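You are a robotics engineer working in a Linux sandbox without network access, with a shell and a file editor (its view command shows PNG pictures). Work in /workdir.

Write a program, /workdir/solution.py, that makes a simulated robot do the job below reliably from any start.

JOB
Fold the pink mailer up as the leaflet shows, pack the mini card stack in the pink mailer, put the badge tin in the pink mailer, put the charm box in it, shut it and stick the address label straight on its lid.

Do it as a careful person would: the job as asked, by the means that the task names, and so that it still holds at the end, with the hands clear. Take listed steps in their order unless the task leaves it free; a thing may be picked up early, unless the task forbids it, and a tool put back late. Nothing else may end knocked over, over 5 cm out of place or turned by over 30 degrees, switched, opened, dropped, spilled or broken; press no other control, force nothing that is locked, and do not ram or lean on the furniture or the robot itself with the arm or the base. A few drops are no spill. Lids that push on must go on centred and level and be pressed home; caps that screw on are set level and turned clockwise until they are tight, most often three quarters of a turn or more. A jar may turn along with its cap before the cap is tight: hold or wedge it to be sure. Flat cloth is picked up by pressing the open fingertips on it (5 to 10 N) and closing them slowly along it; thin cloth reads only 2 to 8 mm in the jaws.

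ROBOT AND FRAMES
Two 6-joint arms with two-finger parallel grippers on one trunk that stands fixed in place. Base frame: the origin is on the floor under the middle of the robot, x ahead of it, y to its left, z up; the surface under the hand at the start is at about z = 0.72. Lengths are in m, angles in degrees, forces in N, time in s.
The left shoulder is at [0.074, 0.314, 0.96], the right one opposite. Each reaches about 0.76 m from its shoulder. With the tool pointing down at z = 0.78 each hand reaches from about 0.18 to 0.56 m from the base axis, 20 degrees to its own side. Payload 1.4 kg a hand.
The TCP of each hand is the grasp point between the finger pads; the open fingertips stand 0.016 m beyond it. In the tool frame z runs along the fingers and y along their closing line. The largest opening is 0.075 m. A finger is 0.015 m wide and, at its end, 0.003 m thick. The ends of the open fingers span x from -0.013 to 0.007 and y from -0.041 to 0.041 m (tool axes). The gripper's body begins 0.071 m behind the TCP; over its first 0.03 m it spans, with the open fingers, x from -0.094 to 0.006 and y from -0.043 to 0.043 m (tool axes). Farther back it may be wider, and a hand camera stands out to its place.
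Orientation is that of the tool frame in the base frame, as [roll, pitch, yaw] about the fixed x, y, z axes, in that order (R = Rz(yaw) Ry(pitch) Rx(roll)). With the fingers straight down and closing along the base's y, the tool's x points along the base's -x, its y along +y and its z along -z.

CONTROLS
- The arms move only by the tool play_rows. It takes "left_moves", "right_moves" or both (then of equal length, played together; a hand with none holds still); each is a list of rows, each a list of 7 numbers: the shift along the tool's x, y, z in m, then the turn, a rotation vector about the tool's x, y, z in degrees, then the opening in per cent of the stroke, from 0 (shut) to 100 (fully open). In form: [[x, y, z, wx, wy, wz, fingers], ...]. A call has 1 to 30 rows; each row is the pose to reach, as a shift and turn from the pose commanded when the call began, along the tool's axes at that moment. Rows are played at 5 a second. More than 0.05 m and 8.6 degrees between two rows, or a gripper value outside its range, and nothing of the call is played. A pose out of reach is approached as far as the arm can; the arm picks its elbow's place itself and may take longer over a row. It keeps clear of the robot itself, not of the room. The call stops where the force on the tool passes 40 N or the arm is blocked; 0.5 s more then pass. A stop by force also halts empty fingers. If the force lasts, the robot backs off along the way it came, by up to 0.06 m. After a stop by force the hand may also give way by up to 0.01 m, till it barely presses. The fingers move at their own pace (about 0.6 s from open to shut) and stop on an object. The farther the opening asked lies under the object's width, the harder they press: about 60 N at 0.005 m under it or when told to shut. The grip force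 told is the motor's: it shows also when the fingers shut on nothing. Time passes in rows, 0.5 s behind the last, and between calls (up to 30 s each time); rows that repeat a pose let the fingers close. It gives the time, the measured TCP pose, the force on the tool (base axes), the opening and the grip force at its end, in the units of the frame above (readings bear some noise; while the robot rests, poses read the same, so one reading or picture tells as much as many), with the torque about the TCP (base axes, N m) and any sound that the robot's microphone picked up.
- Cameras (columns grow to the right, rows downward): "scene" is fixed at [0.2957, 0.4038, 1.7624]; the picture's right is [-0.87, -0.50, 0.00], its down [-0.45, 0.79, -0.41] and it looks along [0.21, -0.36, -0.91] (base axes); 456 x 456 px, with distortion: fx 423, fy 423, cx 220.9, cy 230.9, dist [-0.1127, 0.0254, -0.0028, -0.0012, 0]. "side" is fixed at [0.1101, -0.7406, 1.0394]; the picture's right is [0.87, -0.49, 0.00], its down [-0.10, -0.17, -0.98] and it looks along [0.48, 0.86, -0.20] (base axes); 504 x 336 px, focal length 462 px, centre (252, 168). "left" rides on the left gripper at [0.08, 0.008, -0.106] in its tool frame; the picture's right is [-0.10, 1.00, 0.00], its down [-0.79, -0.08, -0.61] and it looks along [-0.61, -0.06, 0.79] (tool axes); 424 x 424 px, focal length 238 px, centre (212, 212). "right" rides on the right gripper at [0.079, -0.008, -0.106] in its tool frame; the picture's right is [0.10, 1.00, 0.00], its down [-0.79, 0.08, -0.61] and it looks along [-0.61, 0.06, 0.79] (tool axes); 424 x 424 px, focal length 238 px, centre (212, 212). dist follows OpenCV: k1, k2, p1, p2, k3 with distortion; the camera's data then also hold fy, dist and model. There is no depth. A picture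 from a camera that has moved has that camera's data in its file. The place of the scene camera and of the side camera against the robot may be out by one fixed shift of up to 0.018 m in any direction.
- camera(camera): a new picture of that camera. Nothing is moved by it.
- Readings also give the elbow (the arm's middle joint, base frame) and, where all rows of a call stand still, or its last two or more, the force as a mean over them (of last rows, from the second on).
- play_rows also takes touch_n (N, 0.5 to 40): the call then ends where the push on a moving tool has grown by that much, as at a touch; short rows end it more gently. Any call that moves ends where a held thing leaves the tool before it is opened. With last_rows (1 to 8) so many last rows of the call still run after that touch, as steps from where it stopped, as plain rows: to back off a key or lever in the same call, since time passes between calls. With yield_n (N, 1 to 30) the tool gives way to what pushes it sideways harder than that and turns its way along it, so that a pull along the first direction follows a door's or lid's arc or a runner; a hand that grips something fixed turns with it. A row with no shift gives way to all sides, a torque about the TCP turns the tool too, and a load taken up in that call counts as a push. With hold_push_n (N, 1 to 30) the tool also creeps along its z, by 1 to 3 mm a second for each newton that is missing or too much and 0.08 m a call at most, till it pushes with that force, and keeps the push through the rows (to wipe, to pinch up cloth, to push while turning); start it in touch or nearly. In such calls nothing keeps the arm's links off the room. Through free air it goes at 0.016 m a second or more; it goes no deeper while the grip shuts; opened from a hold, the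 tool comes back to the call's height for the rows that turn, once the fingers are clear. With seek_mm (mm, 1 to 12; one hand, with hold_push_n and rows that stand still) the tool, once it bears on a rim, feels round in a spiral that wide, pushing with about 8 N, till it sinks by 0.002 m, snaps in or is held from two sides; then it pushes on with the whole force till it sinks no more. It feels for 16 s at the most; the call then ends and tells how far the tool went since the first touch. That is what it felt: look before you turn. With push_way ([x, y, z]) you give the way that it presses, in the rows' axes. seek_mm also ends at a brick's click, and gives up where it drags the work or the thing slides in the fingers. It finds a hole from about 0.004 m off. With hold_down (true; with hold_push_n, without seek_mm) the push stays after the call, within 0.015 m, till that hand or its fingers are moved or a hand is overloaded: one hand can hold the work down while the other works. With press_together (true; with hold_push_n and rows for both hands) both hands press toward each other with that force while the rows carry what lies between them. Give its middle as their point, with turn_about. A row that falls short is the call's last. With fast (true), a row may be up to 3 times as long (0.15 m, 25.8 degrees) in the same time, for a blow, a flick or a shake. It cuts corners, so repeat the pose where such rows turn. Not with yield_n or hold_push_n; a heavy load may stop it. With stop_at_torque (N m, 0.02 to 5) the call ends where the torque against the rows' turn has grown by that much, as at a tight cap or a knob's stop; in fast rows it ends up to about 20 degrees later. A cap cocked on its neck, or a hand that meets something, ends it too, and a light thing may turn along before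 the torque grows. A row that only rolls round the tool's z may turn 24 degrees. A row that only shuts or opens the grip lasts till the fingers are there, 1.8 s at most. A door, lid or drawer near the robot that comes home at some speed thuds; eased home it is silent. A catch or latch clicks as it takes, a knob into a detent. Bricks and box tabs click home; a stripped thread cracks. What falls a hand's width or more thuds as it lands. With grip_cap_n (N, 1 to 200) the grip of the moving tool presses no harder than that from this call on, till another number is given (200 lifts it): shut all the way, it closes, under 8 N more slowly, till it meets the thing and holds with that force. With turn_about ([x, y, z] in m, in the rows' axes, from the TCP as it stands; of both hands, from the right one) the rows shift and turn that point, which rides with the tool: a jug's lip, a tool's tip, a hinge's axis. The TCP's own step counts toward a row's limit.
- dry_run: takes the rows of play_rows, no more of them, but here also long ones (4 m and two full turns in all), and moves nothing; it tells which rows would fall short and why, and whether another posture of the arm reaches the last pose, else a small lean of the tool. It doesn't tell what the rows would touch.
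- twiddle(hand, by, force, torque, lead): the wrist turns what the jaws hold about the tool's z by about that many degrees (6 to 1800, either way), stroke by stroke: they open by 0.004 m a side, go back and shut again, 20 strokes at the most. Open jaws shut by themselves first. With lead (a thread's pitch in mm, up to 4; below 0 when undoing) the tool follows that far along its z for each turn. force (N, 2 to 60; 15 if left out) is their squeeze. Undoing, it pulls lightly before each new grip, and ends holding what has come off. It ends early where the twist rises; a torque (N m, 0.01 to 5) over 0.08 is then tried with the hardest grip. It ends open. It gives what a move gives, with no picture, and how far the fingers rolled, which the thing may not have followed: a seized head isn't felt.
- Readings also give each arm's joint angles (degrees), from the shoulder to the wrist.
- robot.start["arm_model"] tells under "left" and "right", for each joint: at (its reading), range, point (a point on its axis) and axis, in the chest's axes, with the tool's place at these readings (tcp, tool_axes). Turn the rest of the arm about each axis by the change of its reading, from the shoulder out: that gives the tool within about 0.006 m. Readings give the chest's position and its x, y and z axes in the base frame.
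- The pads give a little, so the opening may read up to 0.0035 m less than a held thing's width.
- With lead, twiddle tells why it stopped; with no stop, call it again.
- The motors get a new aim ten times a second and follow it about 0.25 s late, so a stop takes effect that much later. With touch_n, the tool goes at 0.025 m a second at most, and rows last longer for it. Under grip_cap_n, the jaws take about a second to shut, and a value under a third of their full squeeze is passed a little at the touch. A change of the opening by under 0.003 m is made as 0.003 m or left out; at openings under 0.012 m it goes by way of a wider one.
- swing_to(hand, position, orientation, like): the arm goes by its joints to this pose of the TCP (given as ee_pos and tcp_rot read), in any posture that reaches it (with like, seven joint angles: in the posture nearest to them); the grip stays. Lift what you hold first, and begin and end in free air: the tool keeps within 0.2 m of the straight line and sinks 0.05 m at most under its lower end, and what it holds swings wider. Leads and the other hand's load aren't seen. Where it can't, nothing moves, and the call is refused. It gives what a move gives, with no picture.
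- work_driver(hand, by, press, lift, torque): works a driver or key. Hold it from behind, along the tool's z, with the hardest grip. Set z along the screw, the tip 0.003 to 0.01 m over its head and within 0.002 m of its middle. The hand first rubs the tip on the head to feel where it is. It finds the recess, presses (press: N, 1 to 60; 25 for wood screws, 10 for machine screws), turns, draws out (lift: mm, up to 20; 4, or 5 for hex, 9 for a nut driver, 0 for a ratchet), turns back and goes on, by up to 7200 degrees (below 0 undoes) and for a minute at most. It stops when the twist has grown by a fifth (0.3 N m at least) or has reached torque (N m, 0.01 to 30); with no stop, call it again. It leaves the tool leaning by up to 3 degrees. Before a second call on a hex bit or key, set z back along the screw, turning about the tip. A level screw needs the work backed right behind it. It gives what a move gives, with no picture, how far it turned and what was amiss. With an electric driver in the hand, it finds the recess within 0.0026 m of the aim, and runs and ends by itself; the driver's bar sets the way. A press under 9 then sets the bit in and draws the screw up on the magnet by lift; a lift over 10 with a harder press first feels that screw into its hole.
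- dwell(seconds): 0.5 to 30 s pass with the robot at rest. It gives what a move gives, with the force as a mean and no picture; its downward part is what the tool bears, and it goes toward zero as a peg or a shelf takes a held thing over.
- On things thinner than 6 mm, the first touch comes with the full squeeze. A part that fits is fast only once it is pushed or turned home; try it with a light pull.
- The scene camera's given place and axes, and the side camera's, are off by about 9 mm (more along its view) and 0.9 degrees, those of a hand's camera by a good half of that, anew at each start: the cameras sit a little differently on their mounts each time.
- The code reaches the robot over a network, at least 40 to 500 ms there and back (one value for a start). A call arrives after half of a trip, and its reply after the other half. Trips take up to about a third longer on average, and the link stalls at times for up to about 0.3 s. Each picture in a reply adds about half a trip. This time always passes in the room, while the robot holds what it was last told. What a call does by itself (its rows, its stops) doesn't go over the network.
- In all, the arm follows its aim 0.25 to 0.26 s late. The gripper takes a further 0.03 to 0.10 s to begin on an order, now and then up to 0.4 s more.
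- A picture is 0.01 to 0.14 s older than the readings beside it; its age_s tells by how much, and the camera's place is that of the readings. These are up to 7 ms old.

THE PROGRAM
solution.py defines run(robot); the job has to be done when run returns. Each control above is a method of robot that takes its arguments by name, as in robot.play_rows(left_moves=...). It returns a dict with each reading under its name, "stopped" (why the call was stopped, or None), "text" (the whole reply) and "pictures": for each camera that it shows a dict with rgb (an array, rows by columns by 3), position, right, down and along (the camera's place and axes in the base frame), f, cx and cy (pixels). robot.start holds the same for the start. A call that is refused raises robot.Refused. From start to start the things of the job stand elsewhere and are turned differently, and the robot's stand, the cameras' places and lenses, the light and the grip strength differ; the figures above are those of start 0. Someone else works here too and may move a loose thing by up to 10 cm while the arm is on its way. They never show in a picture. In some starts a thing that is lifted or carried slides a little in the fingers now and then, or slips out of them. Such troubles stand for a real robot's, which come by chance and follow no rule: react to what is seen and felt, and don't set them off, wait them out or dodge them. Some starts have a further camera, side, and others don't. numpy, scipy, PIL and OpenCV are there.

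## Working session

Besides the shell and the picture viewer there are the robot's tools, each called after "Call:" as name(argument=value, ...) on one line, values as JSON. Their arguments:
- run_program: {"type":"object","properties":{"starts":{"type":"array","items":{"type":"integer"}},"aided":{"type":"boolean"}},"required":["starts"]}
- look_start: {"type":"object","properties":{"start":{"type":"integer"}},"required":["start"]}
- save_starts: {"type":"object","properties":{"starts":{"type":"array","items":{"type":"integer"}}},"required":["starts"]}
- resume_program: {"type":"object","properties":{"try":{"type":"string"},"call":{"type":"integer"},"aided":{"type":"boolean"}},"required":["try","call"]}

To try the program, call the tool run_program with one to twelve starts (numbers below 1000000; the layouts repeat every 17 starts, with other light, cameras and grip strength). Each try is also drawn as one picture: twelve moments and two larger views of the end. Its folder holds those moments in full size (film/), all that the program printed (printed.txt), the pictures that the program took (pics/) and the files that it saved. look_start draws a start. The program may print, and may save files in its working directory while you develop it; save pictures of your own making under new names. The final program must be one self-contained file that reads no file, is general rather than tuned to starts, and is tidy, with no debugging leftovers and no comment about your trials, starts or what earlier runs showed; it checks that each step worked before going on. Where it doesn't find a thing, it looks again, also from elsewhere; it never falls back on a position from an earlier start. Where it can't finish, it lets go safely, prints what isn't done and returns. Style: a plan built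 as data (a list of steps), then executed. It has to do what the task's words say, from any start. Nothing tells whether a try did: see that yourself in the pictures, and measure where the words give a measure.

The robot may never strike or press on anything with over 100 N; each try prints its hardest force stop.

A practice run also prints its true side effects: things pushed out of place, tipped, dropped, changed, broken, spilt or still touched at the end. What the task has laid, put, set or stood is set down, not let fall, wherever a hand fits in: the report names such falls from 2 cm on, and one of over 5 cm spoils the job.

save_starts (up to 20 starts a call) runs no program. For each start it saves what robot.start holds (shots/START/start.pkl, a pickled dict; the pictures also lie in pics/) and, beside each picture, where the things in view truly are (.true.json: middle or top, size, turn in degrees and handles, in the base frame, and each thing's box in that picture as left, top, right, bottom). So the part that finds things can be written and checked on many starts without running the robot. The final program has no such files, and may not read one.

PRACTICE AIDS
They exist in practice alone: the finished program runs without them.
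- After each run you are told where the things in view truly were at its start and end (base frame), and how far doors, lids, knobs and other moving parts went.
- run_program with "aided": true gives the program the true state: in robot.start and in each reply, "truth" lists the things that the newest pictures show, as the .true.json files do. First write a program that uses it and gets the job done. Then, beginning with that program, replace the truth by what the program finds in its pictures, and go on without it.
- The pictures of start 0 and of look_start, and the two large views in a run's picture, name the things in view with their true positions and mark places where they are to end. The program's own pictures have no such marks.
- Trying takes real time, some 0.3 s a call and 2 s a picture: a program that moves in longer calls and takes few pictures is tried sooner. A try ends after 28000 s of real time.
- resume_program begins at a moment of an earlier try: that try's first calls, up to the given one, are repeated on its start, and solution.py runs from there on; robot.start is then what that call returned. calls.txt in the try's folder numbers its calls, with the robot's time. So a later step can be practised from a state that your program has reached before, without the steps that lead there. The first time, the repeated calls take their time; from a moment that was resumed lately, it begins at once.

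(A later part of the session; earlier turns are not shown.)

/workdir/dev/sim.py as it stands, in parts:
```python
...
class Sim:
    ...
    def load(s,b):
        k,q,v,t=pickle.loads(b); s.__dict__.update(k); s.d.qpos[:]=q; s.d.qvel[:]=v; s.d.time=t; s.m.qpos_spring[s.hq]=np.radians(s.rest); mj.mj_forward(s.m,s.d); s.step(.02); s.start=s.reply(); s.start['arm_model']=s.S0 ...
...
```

```bash
cd /workdir; python3 - <<'EOF'
import json,glob
t=json.load(open(glob.glob('shots/0/pics/*scene.true.json')[0]))
for x in (t if isinstance(t,list) else t['things']):
    if x['name'] in('pink mailer','pink mailer lid','pink mailer tuck flap','address label','mini card stack','pink mailer left inner wall','pink mailer left lid wing') : print({k:v for k,v in x.items() if k!='box'})
print([x['name'] for x in (t if isinstance(t,list) else t['things'])])
EOF
ls v | tail -30 | tr '\n' ' '; sed -n '1,/^def photograph/p' src/d_see.py | grep -n "^def \|^class \|^[A-Z_]* = \|    def "
```

```text
{'name': 'pink mailer', 'centre': [0.454, 0.009, 0.721], 'size': [0.176, 0.103, 0.003], 'yaw': -91.0, 'tilt': 0, 'foot_top_z': [0.72, 0.723]}
{'name': 'mini card stack', 'centre': [0.682, 0.254, 0.734], 'size': [0.085, 0.054, 0.016], 'yaw': -122.0, 'tilt': 0, 'foot_top_z': [0.726, 0.742]}
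{'name': 'address label', 'centre': [0.491, -0.324, 0.795], 'size': [0.054, 0.078, 0.0], 'yaw': -122.0, 'tilt': 0, 'foot_top_z': [0.795, 0.796]}
['pink mailer', 'mini card stack', 'pink mailer inside', 'badge tin', 'charm box', 'address label', 'pink mailer right front ear', 'pink mailer front wall', 'pink mailer right outer wall', 'pink mailer left front ear', 'pink mailer right wall top', 'pink mailer right inner wall', 'pink mailer left outer wall', 'pink mailer right back ear', 'pink mailer back wall', 'pink mailer left wall top']
a.png b.png c.png lay.png 3:COLOURS = {"pink": (190, 146, 158), "wood": (175, 155, 122), "white": (205, 205, 205), "paper": (160, 156, 150),
8:class Picture:
11:    def __init__(self, data):
27:    def eye(self):
30:    def project(self, points):
39:    def at(self, image, pixels, order=1):
42:    def hide(self, centres, radii):
51:def card_model():
68:def carried_by(hinge):
76:CARRIED = {hinge: np.isin(list(PANELS), carried_by(hinge)) for hinge in PANELS}
80:def first_hits(frames, eye, points):
94:def visible_edges(picture, mailer, among=slice(None)):
115:def edge_offsets(picture, edges, reach):
130:def agreement(picture, mailer, among=slice(None), reach=2.5):
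136:def scan(picture, pose, ranges, steps, radius, template):
154:def search(picture, mailer, distance, angle):
167:def fit(picture, mailer, spread, hinges, reaches=(10, 7, 5, 4, 3, 3), start=None):
192:ARM_SPREAD = np.repeat(vec(2, 2, 10, 1, 6, 0.6), 3)
193:SCENE_SPREAD = np.repeat(vec(14, 1.0), 3)
194:HAND_JITTER = np.repeat(vec(0.7, 0.2), 3)
195:SEEN_FINGERTIPS = vec((4.7, -39.2, 14.8), (4.7, 39.2, 14.8))
196:LINE_OF_SIGHT = unit(vec(-0.3, 0, 1))
200:def photograph(cell, side=None):
```

View /workdir/start0/pics/000_side.png

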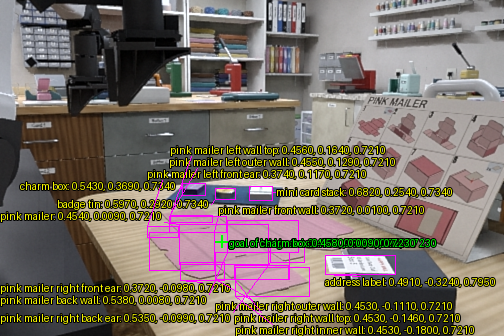

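```bash
cd /workdir; wc -l src/*.py; cat src/a_geom.py src/b_arm.py
```

```text
   205 src/a_geom.py
   149 src/b_arm.py
   270 src/c_cell.py
   358 src/d_see.py
    88 src/e_things.py
   561 src/f_fold.py
    32 src/h_label.py
   143 src/x_dev.py
    13 src/y1.py
     3 src/y2.py
    39 src/y3.py
  1861 total
"""Fold the pink mailer, pack it, shut it and label it.

Lengths are in millimetres, angles in degrees, forces in newtons; poses are 4 x 4 matrices.
The mailer's own frame has x toward the lid, y to the left and z up from the table.
"""
from collections import namedtuple
from contextlib import suppress

import cv2
import numpy as np
from scipy.ndimage import map_coordinates
from scipy.optimize import least_squares
from scipy.spatial.transform import Rotation

TABLE = 720.0
CARD = 3.0
LEFT, RIGHT = 1, -1
FRONT, BACK = -1, 1
SIDE = {LEFT: "left", RIGHT: "right"}
END = {FRONT: "front", BACK: "back"}


class Trouble(Exception):
    """A step could not be carried out or did not have its effect."""


class OutOfReach(Trouble):
    """The robot ended a move to keep clear of itself or of a joint's end."""


# ---------------------------------------------------------------- geometry

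def vec(*values):
    return np.array(values, float)


def sin(angle):
    return np.sin(np.radians(angle))


def cos(angle):
    return np.cos(np.radians(angle))


def atan(y, x):
    return np.degrees(np.arctan2(y, x))


def wrap(angle, period=360):
    return (angle + period / 2) % period - period / 2


def unit(v):
    return v / np.linalg.norm(v, axis=-1, keepdims=True)


def turn(axis, angle):
    """Rotation(s) about the x (0), y (1) or z (2) axis."""
    i, j = (axis + 1) % 3, (axis + 2) % 3
    pose = np.tile(np.eye(4), np.shape(angle) + (1, 1))
    pose[..., i, i] = pose[..., j, j] = cos(angle)
    pose[..., j, i] = sin(angle)
    pose[..., i, j] = -sin(angle)
    return pose


def shift(x=0.0, y=0.0, z=0.0):
    pose = np.tile(np.eye(4), np.broadcast(x, y, z).shape + (1, 1))
    pose[..., 0, 3], pose[..., 1, 3], pose[..., 2, 3] = x, y, z
    return pose


def pose_of(six):
    """Pose from a shift and a rotation vector."""
    pose = shift(*six[:3])
    pose[:3, :3] = Rotation.from_rotvec(six[3:], degrees=True).as_matrix()
    return pose


def six_of(pose):
    return np.r_[pose[:3, 3], Rotation.from_matrix(pose[:3, :3]).as_rotvec(degrees=True)]


def apply(pose, points):
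    return np.asarray(points, float) @ np.swapaxes(pose[..., :3, :3], -1, -2) + (
        pose[..., None, :3, 3] if np.ndim(points) > 1 else pose[..., :3, 3])


def about(point, rotation):
    return shift(*point) @ rotation @ shift(*-np.asarray(point, float))


def flat_pose(x, y, heading, z=TABLE):
    return shift(x, y, z) @ turn(2, heading)


def camera_pose(picture):
    pose = shift(*1000 * np.array(picture["position"]))
    pose[:3, :3] = Rotation.from_matrix(np.transpose([picture["right"], picture["down"], picture["along"]])).as_matrix()
    return pose


def heading_of(pose):
    return atan(pose[1, 0], pose[0, 0])


def attitude(fin, toward=0.0, lean=0.0):
    """Fingers down with the gripper's body toward `fin`, then tipped by `lean` toward `toward`."""
    return turn(2, toward) @ turn(1, -np.asarray(lean)) @ turn(2, np.subtract(fin, toward)) @ turn(1, 180)


def grid(*ranges):
    """All combinations of the given values, one array for each range."""
    return [a.ravel() for a in np.meshgrid(*[np.asarray(r, float) for r in ranges], indexing="ij")]


inv = np.linalg.inv


# ---------------------------------------------------------------- the mailer

Panel = namedtuple("Panel", "parent hinge outline")
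HALF_DEPTH, WALL_HEIGHT, LID_DEPTH = 51.5, 63.3, 99.8
EAR_HINGE, OUTER_HINGE, WING_HINGE = 84.9, 88.25, 77.3
CHAIN_END = 218.6


def mailer_panels():
    """Each panel's hinge on its parent, and its outline (out from the hinge, along the hinge)."""
    def strip(length, near, far=None):
        return [(0, -near), (length, -(far or near)), (length, far or near), (0, near)]

    def mirrored(outline, sign):
        return [(u, sign * v) for u, v in outline][::sign]

    ear = [(0, 3.3), (43, 3.3), (47, 7), (47, 44.8), (21.2, 59.7), (0, 59.7)]
    wing = [(0, 0.8), (12, 5.4), (24, 11.2), (38, 23.6), (53.4, 43.6), (53.4, 73.3), (0, 92.5)]
    tuck = [(0, -72.5), (38.5, -72.5), (50.5, -67.5), (55.5, -55.5), (55.5, 55.5), (50.5, 67.5), (38.5, 72.5), (0, 72.5)]
    table = [
        ("base", None, (0, 0, 0), [(u - HALF_DEPTH, v) for u, v in strip(2 * HALF_DEPTH, OUTER_HINGE)]),
        ("front wall", "base", (-HALF_DEPTH, 0, 180), strip(62.5, EAR_HINGE)),
        ("back wall", "base", (HALF_DEPTH, 0, 0), strip(WALL_HEIGHT, EAR_HINGE)),
        ("lid", "back wall", (WALL_HEIGHT, 0, 0), strip(LID_DEPTH, WING_HINGE)),
        ("tuck flap", "lid", (LID_DEPTH, 0, 0), tuck)]
    for s, side in SIDE.items():
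        table += [(f"{side} {end} ear", f"{end} wall", (0, e * s * EAR_HINGE, e * s * 90), mirrored(ear, -e * s))
                  for e, end in END.items()]
        table += [
            (f"{side} outer wall", "base", (0, s * OUTER_HINGE, s * 90), strip(63, 53)),
            (f"{side} wall top", f"{side} outer wall", (63, 0, 0), strip(7, 49)),
            (f"{side} inner wall", f"{side} wall top", (7, 0, 0), strip(60.4, 49, 46)),
            (f"{side} lid wing", "lid", (0, s * WING_HINGE, s * 90), mirrored(wing, -s))]
    return {name: Panel(parent, flat_pose(*hinge, z=0 if parent else CARD / 2), np.array(outline, float))
            for name, parent, hinge, outline in table}


PANELS = mailer_panels()


def beside(panel, points):
    """How far points, given in a panel's frame, lie outside its outline."""
    outline = PANELS[panel].outline
    normals = unit(np.roll(outline, -1, 0) - outline)[:, ::-1] * (1, -1)
    return (points[..., :2] @ normals.T - (normals * outline).sum(1)).max(-1)


class Mailer:
    """Where the mailer stands and how far each of its hinges is folded."""

    def __init__(self, pose, angles=None):
        self.pose = pose
        self.angles = {**dict.fromkeys(PANELS, 0.0), **(angles or {})}

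    def folded(self, angles, pose=None):
        return Mailer(self.pose if pose is None else pose, {**self.angles, **angles})

    def frames(self):
        frames = {None: self.pose}
        for name, panel in PANELS.items():
            frames[name] = frames[panel.parent] @ panel.hinge @ turn(1, -self.angles[name])
        del frames[None]
        return frames

    def point(self, panel, out, along, above=0.0):
        """A point given on a panel; `above` counts from the card's middle toward its inner face."""
        return apply(self.frames()[panel], vec(out, along, above))

    def distance(self, points, without=()):
        nearest = np.full(points.shape[:-1], np.inf)
        for name, frame in self.frames().items():
            if name not in without:
                local = (points - frame[:3, 3]) @ frame[:3, :3]
                nearest = np.minimum(nearest, np.hypot(np.maximum(beside(name, local), 0), local[..., 2]))
        return nearest - CARD / 2


class Block:
    """An upright box that the arms have to keep clear of."""

    def __init__(self, pose, size):
        self.pose, self.size = pose, np.asarray(size, float)

    def distance(self, points):
        beyond = np.abs((points - self.pose[:3, 3]) @ self.pose[:3, :3]) - self.size / 2
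        return np.linalg.norm(np.maximum(beyond, 0), axis=-1) + np.minimum(beyond.max(-1), 0)
# ---------------------------------------------------------------- the arms

JOINTS = [0, 1, 3, 4, 5, 6]
JOINT_RANGE = np.array([[-148, -88, 2, -88, 2, -118], [173, 118, 175, 88, 178, 118]], float)
JOINT_STIFFNESS = vec(80, 80, 80, 20, 20, 20) * 1000 * np.pi / 180
JOINT_FRICTION = vec(0.27, 0.68, 0.42, 0.4, 0.5, 0.4)
JOINT_SAG = vec(0, 0.025, 0.076, 0.464, 0.229, 0) / 1000
JOINT_PLAY = vec(0, 0.12, 0.08, 0.15, 0.33, 0)
UPPER_ARM, FOREARM, WRIST, TOOL = vec(0, 0, 264), vec(245, 0, 60), vec(74, 0, 0), vec(44, 0, 166.4)
OPEN = 75.0
FINGERTIP = vec(1, 0, 16)
BEAM = Block(shift(55, 0, 825), (215, 800, 68))

FREE = np.zeros(6)
Way = namedtuple("Way", "pose grip force", defaults=(None, FREE))


def wrench(force, offset=(0, 0, 0)):
    """A force that acts this far from the middle of the fingertips, and its moment about that."""
    return np.concatenate(np.broadcast_arrays(force, np.cross(offset, force)), -1)


def gripper_balls(opening, side):
    """Centres and radii of balls that fill the gripper."""
    finger = [(5.5 - 0.14 * h, 16 - h, 1.5 + 0.14 * h) for h in (2, 6, 10.5, 16, 22.5, 30, 39, 50, 63)]
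    finger += [(-4.5, 14, 1.6), (-12, 2, 2), (-20, -12, 2.5), (-28, -25, 3), (-52, -37, 3), (-80, -46, 3), (-90, -53, 4),
               (-14, -25, 5), (-25, -40, 7), (-50, -49, 6)]
    balls = [(x, s * (opening / 2 + r), z, r) for x, z, r in finger for s in (1, -1)]
    balls += [(x, y, -69, 15) for x in (-7, -32, -56, -81) for y in (-30, 0, 30)]
    balls += [(-44, 0, -110, 31), (-44, 0, -140, 31), (10, 8 * side, -122, 8), (35, 8 * side, -118, 8),
              (60, 8 * side, -114, 8), (85, 8 * side, -111, 18)]
    balls = np.array(balls, float)
    return balls[:, :3], balls[:, 3]


ARM_BALLS = {4: vec((0, 0, 0, 33), (0, 0, 34, 33), (4, 0, 68, 32)),
             3: vec((2, -12, 2, 43), (0, 14, 0, 38), (48, 0, 58, 35), (48, 0, 0, 38)),
             2: vec((40, 0, 40, 44), (78, 0, 55, 38), (120, 0, 57, 34), (160, 0, 60, 36), (205, 0, 62, 40)),
             1: vec((0, 0, 260, 52), (0, 0, 205, 38), (0, 0, 160, 38), (0, 0, 115, 38))}
ARM_RADII = np.concatenate([balls[:, 3] for balls in ARM_BALLS.values()])
BEHIND_TIP = np.r_[FINGERTIP[2] - gripper_balls(0, 1)[0][:, 2], np.full(len(ARM_RADII), 200.0)]


class Arm:
    """One arm: its kinematics as read and as calibrated, and what it was last told."""

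    def __init__(self, side, start):
        self.side, self.name = side, SIDE[side]
        self.foot = shift(*1000 * np.add(start["chest position"], start["arm_model"][self.name]["point"][0]))
        self.foot[2, 3] = 1000 * start["chest position"][2]
        self.signs = vec(-side, 1, 1, 1, side, -side)
        self.errors = np.zeros(18)      # joint offsets, the foot's pose, the camera's pose on the tool
        self.read(start)
        self.lens = inv(self.reading) @ camera_pose(start["pictures"][self.name])
        self.command, self.aim = self.reading, self.joints
        self.grip, self.force, self.drift = min(OPEN, self.width), FREE, np.zeros(6)

    def read(self, reply):
        self.reading = shift(*1000 * np.array(reply[self.name + "_ee_pos"]))
        self.reading[:3, :3] = Rotation.from_euler("xyz", reply[self.name + "_tcp_rot"], degrees=True).as_matrix()
        self.joints = self.inverse(self.reading)[0]
        self.width = 1000 * reply[self.name + "_grip_width"]
        self.load = np.array(reply[self.name + "_contact_force"])

    def links(self, joints):
        """Frames of the six links and of the tool, as the motors reckon them."""
        a = np.moveaxis((joints - vec(0, 0, 90, 0, 90, 0)) * self.signs, -1, 0)
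        frames = [self.foot @ turn(2, a[0])]
        for offset, axis, angle in zip((vec(20, 0, 0), UPPER_ARM, FOREARM, WRIST, np.zeros(3)), (1, 1, 1, 2, 0), a[1:]):
            frames.append(frames[-1] @ shift(*offset) @ turn(axis, angle))
        return frames + [frames[-1] @ turn(1, 90) @ shift(*TOOL)]

    def inverse(self, pose):
        """Joint angles for tool poses as the motors reckon them, and how far these stay inside the arm's range."""
        wrist = inv(self.foot) @ pose @ shift(*-TOOL) @ turn(1, -90)
        swing = atan(wrist[..., 1, 3], wrist[..., 0, 3])
        m = turn(2, -swing) @ wrist
        pitch = atan(-m[..., 2, 0], m[..., 0, 0])
        pitch = np.where(pitch < -120, pitch + 360, pitch)
        out, up = m[..., 0, 3] - 20 - WRIST[0] * cos(pitch), m[..., 2, 3] + WRIST[0] * sin(pitch)
        upper, fore, span = UPPER_ARM[2], np.linalg.norm(FOREARM), np.hypot(out, up)
        bend = np.degrees(np.arccos(np.clip((span ** 2 - upper ** 2 - fore ** 2) / (2 * upper * fore), -1, 1)))
        shoulder = atan(out, up) - atan(fore * sin(bend), upper + fore * cos(bend))
        elbow = bend - atan(FOREARM[0], FOREARM[2])
        joints = np.stack([swing, shoulder, elbow, pitch - shoulder - elbow,
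                           np.degrees(np.arcsin(np.clip(m[..., 1, 0], -1, 1))), atan(-m[..., 1, 2], m[..., 1, 1])], -1)
        joints = joints * self.signs + vec(0, 0, 90, 0, 90, 0)
        room = np.minimum(joints - JOINT_RANGE[0], JOINT_RANGE[1] - joints)
        room[..., 4] -= 12
        return joints, np.minimum(room.min(-1), np.minimum(bend - 18, (upper + fore - span) / 2))

    def torques(self, frames, point, force, first=6):
        """Joint torques of a force and moment at a point that the joints before `first` carry."""
        arms = np.stack([f[..., :3, 3] for f in frames[:6]], -2)
        axes = np.stack([f[..., :3, axis] for f, axis in zip(frames, (2, 1, 1, 1, 2, 0))], -2)
        moments = np.cross(point[..., None, :] - arms, force[..., None, :3]) + force[..., None, 3:]
        return (axes * moments).sum(-1) * self.signs * (np.arange(6) < first)

    def sag(self, joints, force=FREE):
        """How far the links hang off their motors under their own weight while the tool pushes with this force."""
        f = self.links(joints)
        masses = [(1, UPPER_ARM / 2, 1.3), (2, FOREARM / 2, 0.9), (3, WRIST / 2, 0.45),
                  (6, vec(-44, 0, -170), 0.35), (6, vec(-35, 0, -90), 0.6)]
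        weight = sum(self.torques(f, apply(f[i], at), wrench(vec(0, 0, -9.81 * kg)), min(i + 1, 6)) for i, at, kg in masses)
        weight = weight - self.torques(f, apply(f[6], FINGERTIP), force)
        return JOINT_SAG * weight + JOINT_PLAY * np.tanh(weight / 100)

    def mounting(self):
        return self.foot @ pose_of(self.errors[6:12]) @ inv(self.foot)

    def true_lens(self):
        return shift(*self.errors[12:15]) @ self.lens @ pose_of(np.r_[0, 0, 0, self.errors[15:]])

    def true_links(self, joints, force=FREE):
        return [self.mounting() @ f for f in self.links(joints + self.errors[:6] + self.sag(joints, force))]

    def solve(self, pose):
        """Motor angles that truly bring the tool to these poses, and their room to the limits."""
        joints, room = self.inverse(inv(self.mounting()) @ pose)
        joints = joints - self.errors[:6] - self.sag(joints)
        return joints, np.minimum(room, np.minimum(joints - JOINT_RANGE[0], JOINT_RANGE[1] - joints).min(-1))

    @property
    def pose(self):
        return self.true_links(self.joints, self.force)[-1]

    @property
    def target(self):
        return self.true_links(self.aim)[-1]

    def balls(self, links, opening):
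        centres, radii = gripper_balls(opening, self.side)
        parts = [apply(links[6], centres)] + [apply(links[i], balls[:, :3]) for i, balls in ARM_BALLS.items()]
        return np.concatenate(parts, -2), np.r_[radii, ARM_RADII]

    def strained(self, joints, force):
        """The motors' aim that makes the soft joints stand at these angles and push with this force."""
        if not np.any(force):
            return joints
        frames = self.links(joints)
        bend = self.torques(frames, apply(frames[6], FINGERTIP), force) / JOINT_STIFFNESS
        return joints + bend + self.sag(joints) - self.sag(joints, force)

    def compensated(self, joints, force):
        """The pose to command for these angles and this force, with a lead for the joints' friction."""
        self.drift = np.clip(self.drift + (joints - self.aim) / 0.15, -1, 1)
        self.aim, self.force = joints, force
        aim = self.strained(joints, force) + JOINT_FRICTION * self.drift
        return self.links(np.clip(aim, JOINT_RANGE[0] + 0.5, JOINT_RANGE[1] - 0.5))[-1]
```

```bash
cd /workdir; cat src/c_cell.py
```

```text
# ---------------------------------------------------------------- moving

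Stage = namedtuple("Stage", "poses opening mailer touches cost force other", defaults=((), 0.0, FREE, None))
ALONE = ()
ATTITUDES = np.concatenate([attitude(*grid(range(0, 360, 20), np.arange(count) * 360 / count, [lean]))
                            for lean, count in ((0, 1), (12, 6), (24, 12), (36, 16), (48, 18), (60, 22), (70, 24), (80, 24))])
UP = vec(0, 0, 1)
PARK = {s: shift(270, s * 520, 950) @ attitude(s * 20) for s in SIDE}


def pick(stage, index):
    """A stage reduced to some of its variants."""
    return stage._replace(**{field: np.asarray(getattr(stage, field))[index] for field, depth in (("poses", 2), ("cost", 0), ("force", 1))
                             if np.ndim(getattr(stage, field)) > depth})


def picks(stages, indices):
    return [pick(stage, index) for stage, index in zip(stages, indices)]


def ways_of(stages):
    return [Way(stage.poses, stage.opening, stage.force) for stage in stages]


def placed(attitudes, point, tool_point=FINGERTIP):
    """Tool poses with these attitudes that put a point of the tool at a point of the room."""
    poses = np.array(attitudes)
    poses[..., :3, 3] = point - poses[..., :3, :3] @ tool_point
    return poses


def apart(points, centres, radii):
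    """How far each point lies from the nearest of some balls."""
    squares = (points ** 2).sum(-1)[..., None] + (centres ** 2).sum(-1) - 2 * points @ centres.T
    return (np.sqrt(np.abs(squares)) - radii).min(-1)


class Cell:
    """The robot and what is known of the things round it."""

    def __init__(self, robot):
        self.robot = robot
        self.arms = {side: Arm(side, robot.start) for side in SIDE}
        self.mailer = None
        self.station = None     # the place that suits the present work best
        self.blocks = {}        # what the arms keep clear of
        self.places = {}        # where the other things were last seen
        self.casts = {}         # each camera's colour cast
        self.scene_error = np.zeros(6)
        self.sounds = []
        self.effort = 0.0       # what speaks against the move that was planned last
        self.caution = 0.0      # added to the distance that the arms keep from the robot itself

    def call(self, control, **arguments):
        reply = getattr(self.robot, control)(**arguments)
        if "time_s" in reply:
            for arm in self.arms.values():
                arm.read(reply)
        self.sounds += [reply["sound"]] if reply.get("sound") else []
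        return reply

    def wait(self, seconds):
        self.call("dwell", seconds=seconds)

    def anchor(self, side):
        """Make the commanded pose the one where the hand is, after a call that did not run to its end."""
        arm = self.arms[side]
        arm.command, arm.aim, arm.force, arm.drift = arm.reading, arm.joints, FREE, np.zeros(6)
        try:
            self.call("swing_to", hand=arm.name, position=(arm.command[:3, 3] / 1000).tolist(),
                      orientation=Rotation.from_matrix(arm.command[:3, :3]).as_euler("xyz", degrees=True).tolist())
        except self.robot.Refused:
            pass

    def play(self, tracks, **options):
        """Play, for one hand or both, lists of (joint angles, opening, force)."""
        count = max(map(len, tracks.values()))
        limit = vec(49, 8.4) * (3 if options.get("fast") else 1)
        last = {side: self.arms[side].command for side in tracks}
        rows = []
        for i in range(count):
            steps, grips = {}, {}
            for side, track in tracks.items():
                joints, grips[side], force = track[min(i, len(track) - 1)]
                steps[side] = six_of(inv(last[side]) @ self.arms[side].compensated(joints, force))
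            parts = int(max(np.linalg.norm(s.reshape(2, 3), axis=1) @ np.diag(1 / limit) @ e for s in steps.values() for e in np.eye(2))) + 1
            rows += [{side: (last[side] @ pose_of(steps[side] * (k + 1) / parts), grips[side]) for side in tracks} for k in range(parts)]
            last = {side: pose for side, (pose, _) in rows[-1].items()}
        for chunk in (rows[i:i + 30] for i in range(0, len(rows), 30)):
            moves = {}
            for side in tracks:
                arm = self.arms[side]
                moves[arm.name + "_moves"] = [[*(six_of(inv(arm.command) @ row[side][0]) / (1000, 1000, 1000, 1, 1, 1)).tolist(),
                                               float(row[side][1] * 100 / OPEN)] for row in chunk]
            reply = self.call("play_rows", **moves, **options)
            for side, (pose, grip) in chunk[-1].items():
                self.arms[side].command, self.arms[side].grip = pose, grip
            if reply["stopped"] or any("out of reach" in key for key in reply):
                for side in tracks:
                    self.anchor(side)
                if reply["stopped"]:
                    raise Trouble(f"a move ended early ({reply['stopped']})")
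                self.caution = min(self.caution + 10, 30)
                raise OutOfReach("a move fell short")

    def track(self, side, ways, pace, after=()):
        """Rows along straight lines through the ways, `pace` millimetres apart at most, from here or after other rows."""
        arm = self.arms[side]
        joints, grip, force = after[-1] if after else (arm.aim, arm.grip, arm.force)
        pose, rows = arm.true_links(joints)[-1], []
        for way in ways:
            goal = pose if way.pose is None else way.pose
            step = six_of(shift(*-FINGERTIP) @ inv(pose) @ goal @ shift(*FINGERTIP))
            push = way.force - force
            count = int(max(np.linalg.norm(step[:3]) / pace, np.linalg.norm(step[3:]) / min(0.9 * pace, 24), np.linalg.norm(push[:3]) / 5) + 0.999) or 1
            new_grip = grip if way.grip is None else way.grip
            for share in np.arange(1, count + 1) / count:
                joints, room = arm.solve(pose @ about(FINGERTIP, pose_of(step * share)))
                if room < -3:
                    raise Trouble(f"the {arm.name} hand cannot reach along its way")
                rows.append((joints, new_grip if new_grip < grip else grip + (new_grip - grip) * share, force + push * share))
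            pose, grip, force = goal, new_grip, force + push
        return rows

    def move(self, side, *ways, pace=10, rest=0, **options):
        rows = self.track(side, ways, pace)
        self.play({side: rows + rows[-1:] * rest}, **options)

    def margins(self, side, joints, stage, at_least=-np.inf):
        """By how much the arm keeps the distance that it should from each thing, for one posture or several."""
        arm, other = self.arms[side], self.arms[-side]
        centres, radii = arm.balls(arm.true_links(joints), stage.opening)
        aimed = arm.balls(arm.links(arm.strained(joints, stage.force)), stage.opening)[0]
        gaps = {"table": (centres[..., 2] - TABLE, np.clip(0.2 * (BEHIND_TIP - 30), -6, 12)),
                "beam": (np.minimum(BEAM.distance(centres), BEAM.distance(aimed) - self.caution), 16)}
        gaps.update({name: (block.distance(centres), np.clip(BEHIND_TIP / 2, 8, 22))
                     for name, block in self.blocks.items() if name not in stage.touches})
        if stage.other is not ALONE:
            theirs, opening, force = stage.other or (other.aim, other.grip, other.force)
            gaps["other arm"] = (np.minimum(apart(centres, *other.balls(other.true_links(theirs), opening)),
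                                            apart(aimed, *other.balls(other.links(other.strained(theirs, force)), opening))
                                            - self.caution), np.where(BEHIND_TIP < 200, 16, 26))
        if stage.mailer is not None:
            fingers = BEHIND_TIP < 75
            gap = np.empty(centres.shape[:-1])
            gap[..., fingers] = stage.mailer.distance(centres[..., fingers, :], stage.touches)
            gap[..., ~fingers] = stage.mailer.distance(centres[..., ~fingers, :])
            gaps["mailer"] = (gap + 7 * np.minimum(gap - radii, 0), np.clip(0.25 * (BEHIND_TIP - 14), -3, 14))
        return {name: (gap - radii - np.maximum(wanted, at_least)).min(-1) for name, (gap, wanted) in gaps.items()}

    def rate(self, side, stage):
        """Joint angles of a stage's poses, and what speaks against each of them (infinite where it is impossible)."""
        joints, room = self.arms[side].solve(stage.poses)
        cost = np.where(room > 1, stage.cost + np.maximum(9 - room, 0) ** 2 / 10, np.inf)
        if np.isfinite(cost).any():
            among = np.isfinite(cost)
            short = np.maximum(-np.array(list(self.margins(side, joints[among], pick(stage, among)).values())), 0)
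            cost[among] += np.where(short.max(0) < 12, (short ** 2).sum(0) / 4, np.inf)
        return joints, cost

    def rate_alike(self, side, stages):
        """Like `rate` for the last of some stages, but with the worst cost of the same variant in any of them."""
        solved = [self.arms[side].solve(stage.poses) for stage in stages]
        total = np.where(np.min([room for _, room in solved], axis=0) > 1, 0, np.inf)
        for (before, _), (after, _) in zip(solved, solved[1:]):
            total[np.abs(after - before).max(1) > 100] = np.inf
        for stage in stages:
            among = np.flatnonzero(np.isfinite(total))
            if len(among):
                total[among] = np.maximum(total[among], self.rate(side, pick(stage, among))[1])
        return solved[-1][0], total

    def choose(self, side, stages):
        """Of several variants of a move, each given as one pose in every stage, the one that keeps clearest."""
        return picks(stages, self.thread(side, stages, len(stages) - 1))

    def thread(self, side, stages, alike=0):
        """Which pose to take from each stage, so that the arm keeps clear and moves least on the way through them.

        The first `alike` stages take the same variant as the one that follows them.
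        """
        layers, total, before = [], np.zeros(1), None
        for stage in stages[alike:]:
            joints, cost = self.rate_alike(side, stages[:alike + 1]) if before is None else self.rate(side, stage)
            among = np.flatnonzero(np.isfinite(cost))
            if not len(among):
                raise Trouble(f"no clear way for the {SIDE[side]} hand")
            joints = joints[among]
            step = np.zeros((len(among), 1))
            if before is not None:
                step = ((joints ** 2).sum(1)[:, None] + (before ** 2).sum(1) - 2 * joints @ before.T) / 250
            sums = np.where(step < 25, step + step ** 2 / 20, np.inf) + total
            layers.append((among, sums.argmin(1)))
            total, before = sums.min(1) + cost[among], joints
            if not np.isfinite(total).any():
                raise Trouble(f"no smooth way for the {SIDE[side]} hand")
        index, chosen, self.effort = total.argmin(), [], total.min()
        for among, previous in layers[::-1]:
            chosen.insert(0, among[index])
            index = previous[index]
        return chosen[:1] * alike + chosen

    def follow(self, side, stages, **options):
        self.move(side, *ways_of(stages), **options)

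    def route(self, side, goal, opening):
        """Corners of a path, straight in the joints, that keeps clear of everything."""
        arm = self.arms[side]
        start = arm.aim

        def margins(joints):
            return np.min(list(self.margins(side, joints, Stage(None, opening, self.mailer), 14).values()), axis=0)

        def advance(a, b):
            """The share of the way from a to b that is clear; less room will do near the path's two ends."""
            shares = np.linspace(0, 1, int(np.abs(b - a).max() / 2.5) + 2)
            path = a + np.outer(shares, b - a)
            need = np.min([np.full(len(path), 4.0)] + [m - 2 + 0.4 * np.abs(path - end).max(1) for end, m in ends], axis=0)
            blocked = np.flatnonzero(margins(path) < need)
            return shares[max(blocked[0] - 2, 0)] if len(blocked) else 1.0

        def grow(tree, toward, most):
            branch = min(tree, key=lambda nodes: np.linalg.norm(nodes[-1] - toward))
            step = toward - branch[-1]
            step *= min(1, most / (np.linalg.norm(step) + 1e-6))
            share = advance(branch[-1], branch[-1] + step)
            if share:
                tree.append(branch + [branch[-1] + share * step])
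            return share

        ends = list(zip((start, goal), margins(np.array([start, goal]))))
        trees, random = ([[start]], [[goal]]), np.random.default_rng(0)
        anchors = np.array([start, goal, (start + goal) / 2, arm.solve(PARK[side])[0]])
        joined = grow(trees[0], goal, np.inf) == 1
        for i in range(1500):
            if joined:
                break
            sample = anchors[random.integers(4)] + random.normal(size=6) * random.uniform(5, 35) + vec(0, -12, 0, 0, 0, 0)
            if grow(trees[i % 2], np.clip(sample, JOINT_RANGE[0] + (5, 5, 10, 5, 15, 5), JOINT_RANGE[1] - (5, 5, 5, 5, 15, 5)), 40):
                joined = grow(trees[1 - i % 2], trees[i % 2][-1][-1], np.inf) == 1
        if not joined:
            raise Trouble(f"no free path for the {arm.name} hand")
        nodes = trees[0][-1] + trees[1][-1][-2::-1]
        corners = [nodes.pop(0)]
        while nodes:
            skipped = next((i for i in range(len(nodes) - 1, 0, -1) if advance(corners[-1], nodes[i]) == 1), 0)
            corners.append(nodes[skipped])
            nodes = nodes[skipped + 1:]
        return corners

    def travel(self, side, pose, grip=None, pace=12, tries=3):
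        """Go through free air to a pose."""
        arm = self.arms[side]
        grip = arm.grip if grip is None else grip
        corners = self.route(side, arm.solve(pose)[0], max(grip, arm.grip))
        rows = []
        for a, b in zip(corners, corners[1:]):
            count = int(np.linalg.norm((b - a) * (1.5, 1.5, 1.5, 1, 1, 0.8)) / pace) + 2
            shares = np.arange(1, count + 1) / count
            rows += [(a + (b - a) * share, grip, FREE) for share in 0.5 * shares + 0.25 * (1 - cos(180 * shares))]
        try:
            self.play({side: rows}, fast=True)
        except OutOfReach:
            if tries == 1:
                raise
            self.travel(side, pose, grip, pace, tries - 1)

    def park(self, side):
        if np.abs(self.arms[side].target - PARK[side]).max() > 5:
            self.travel(side, PARK[side])
```

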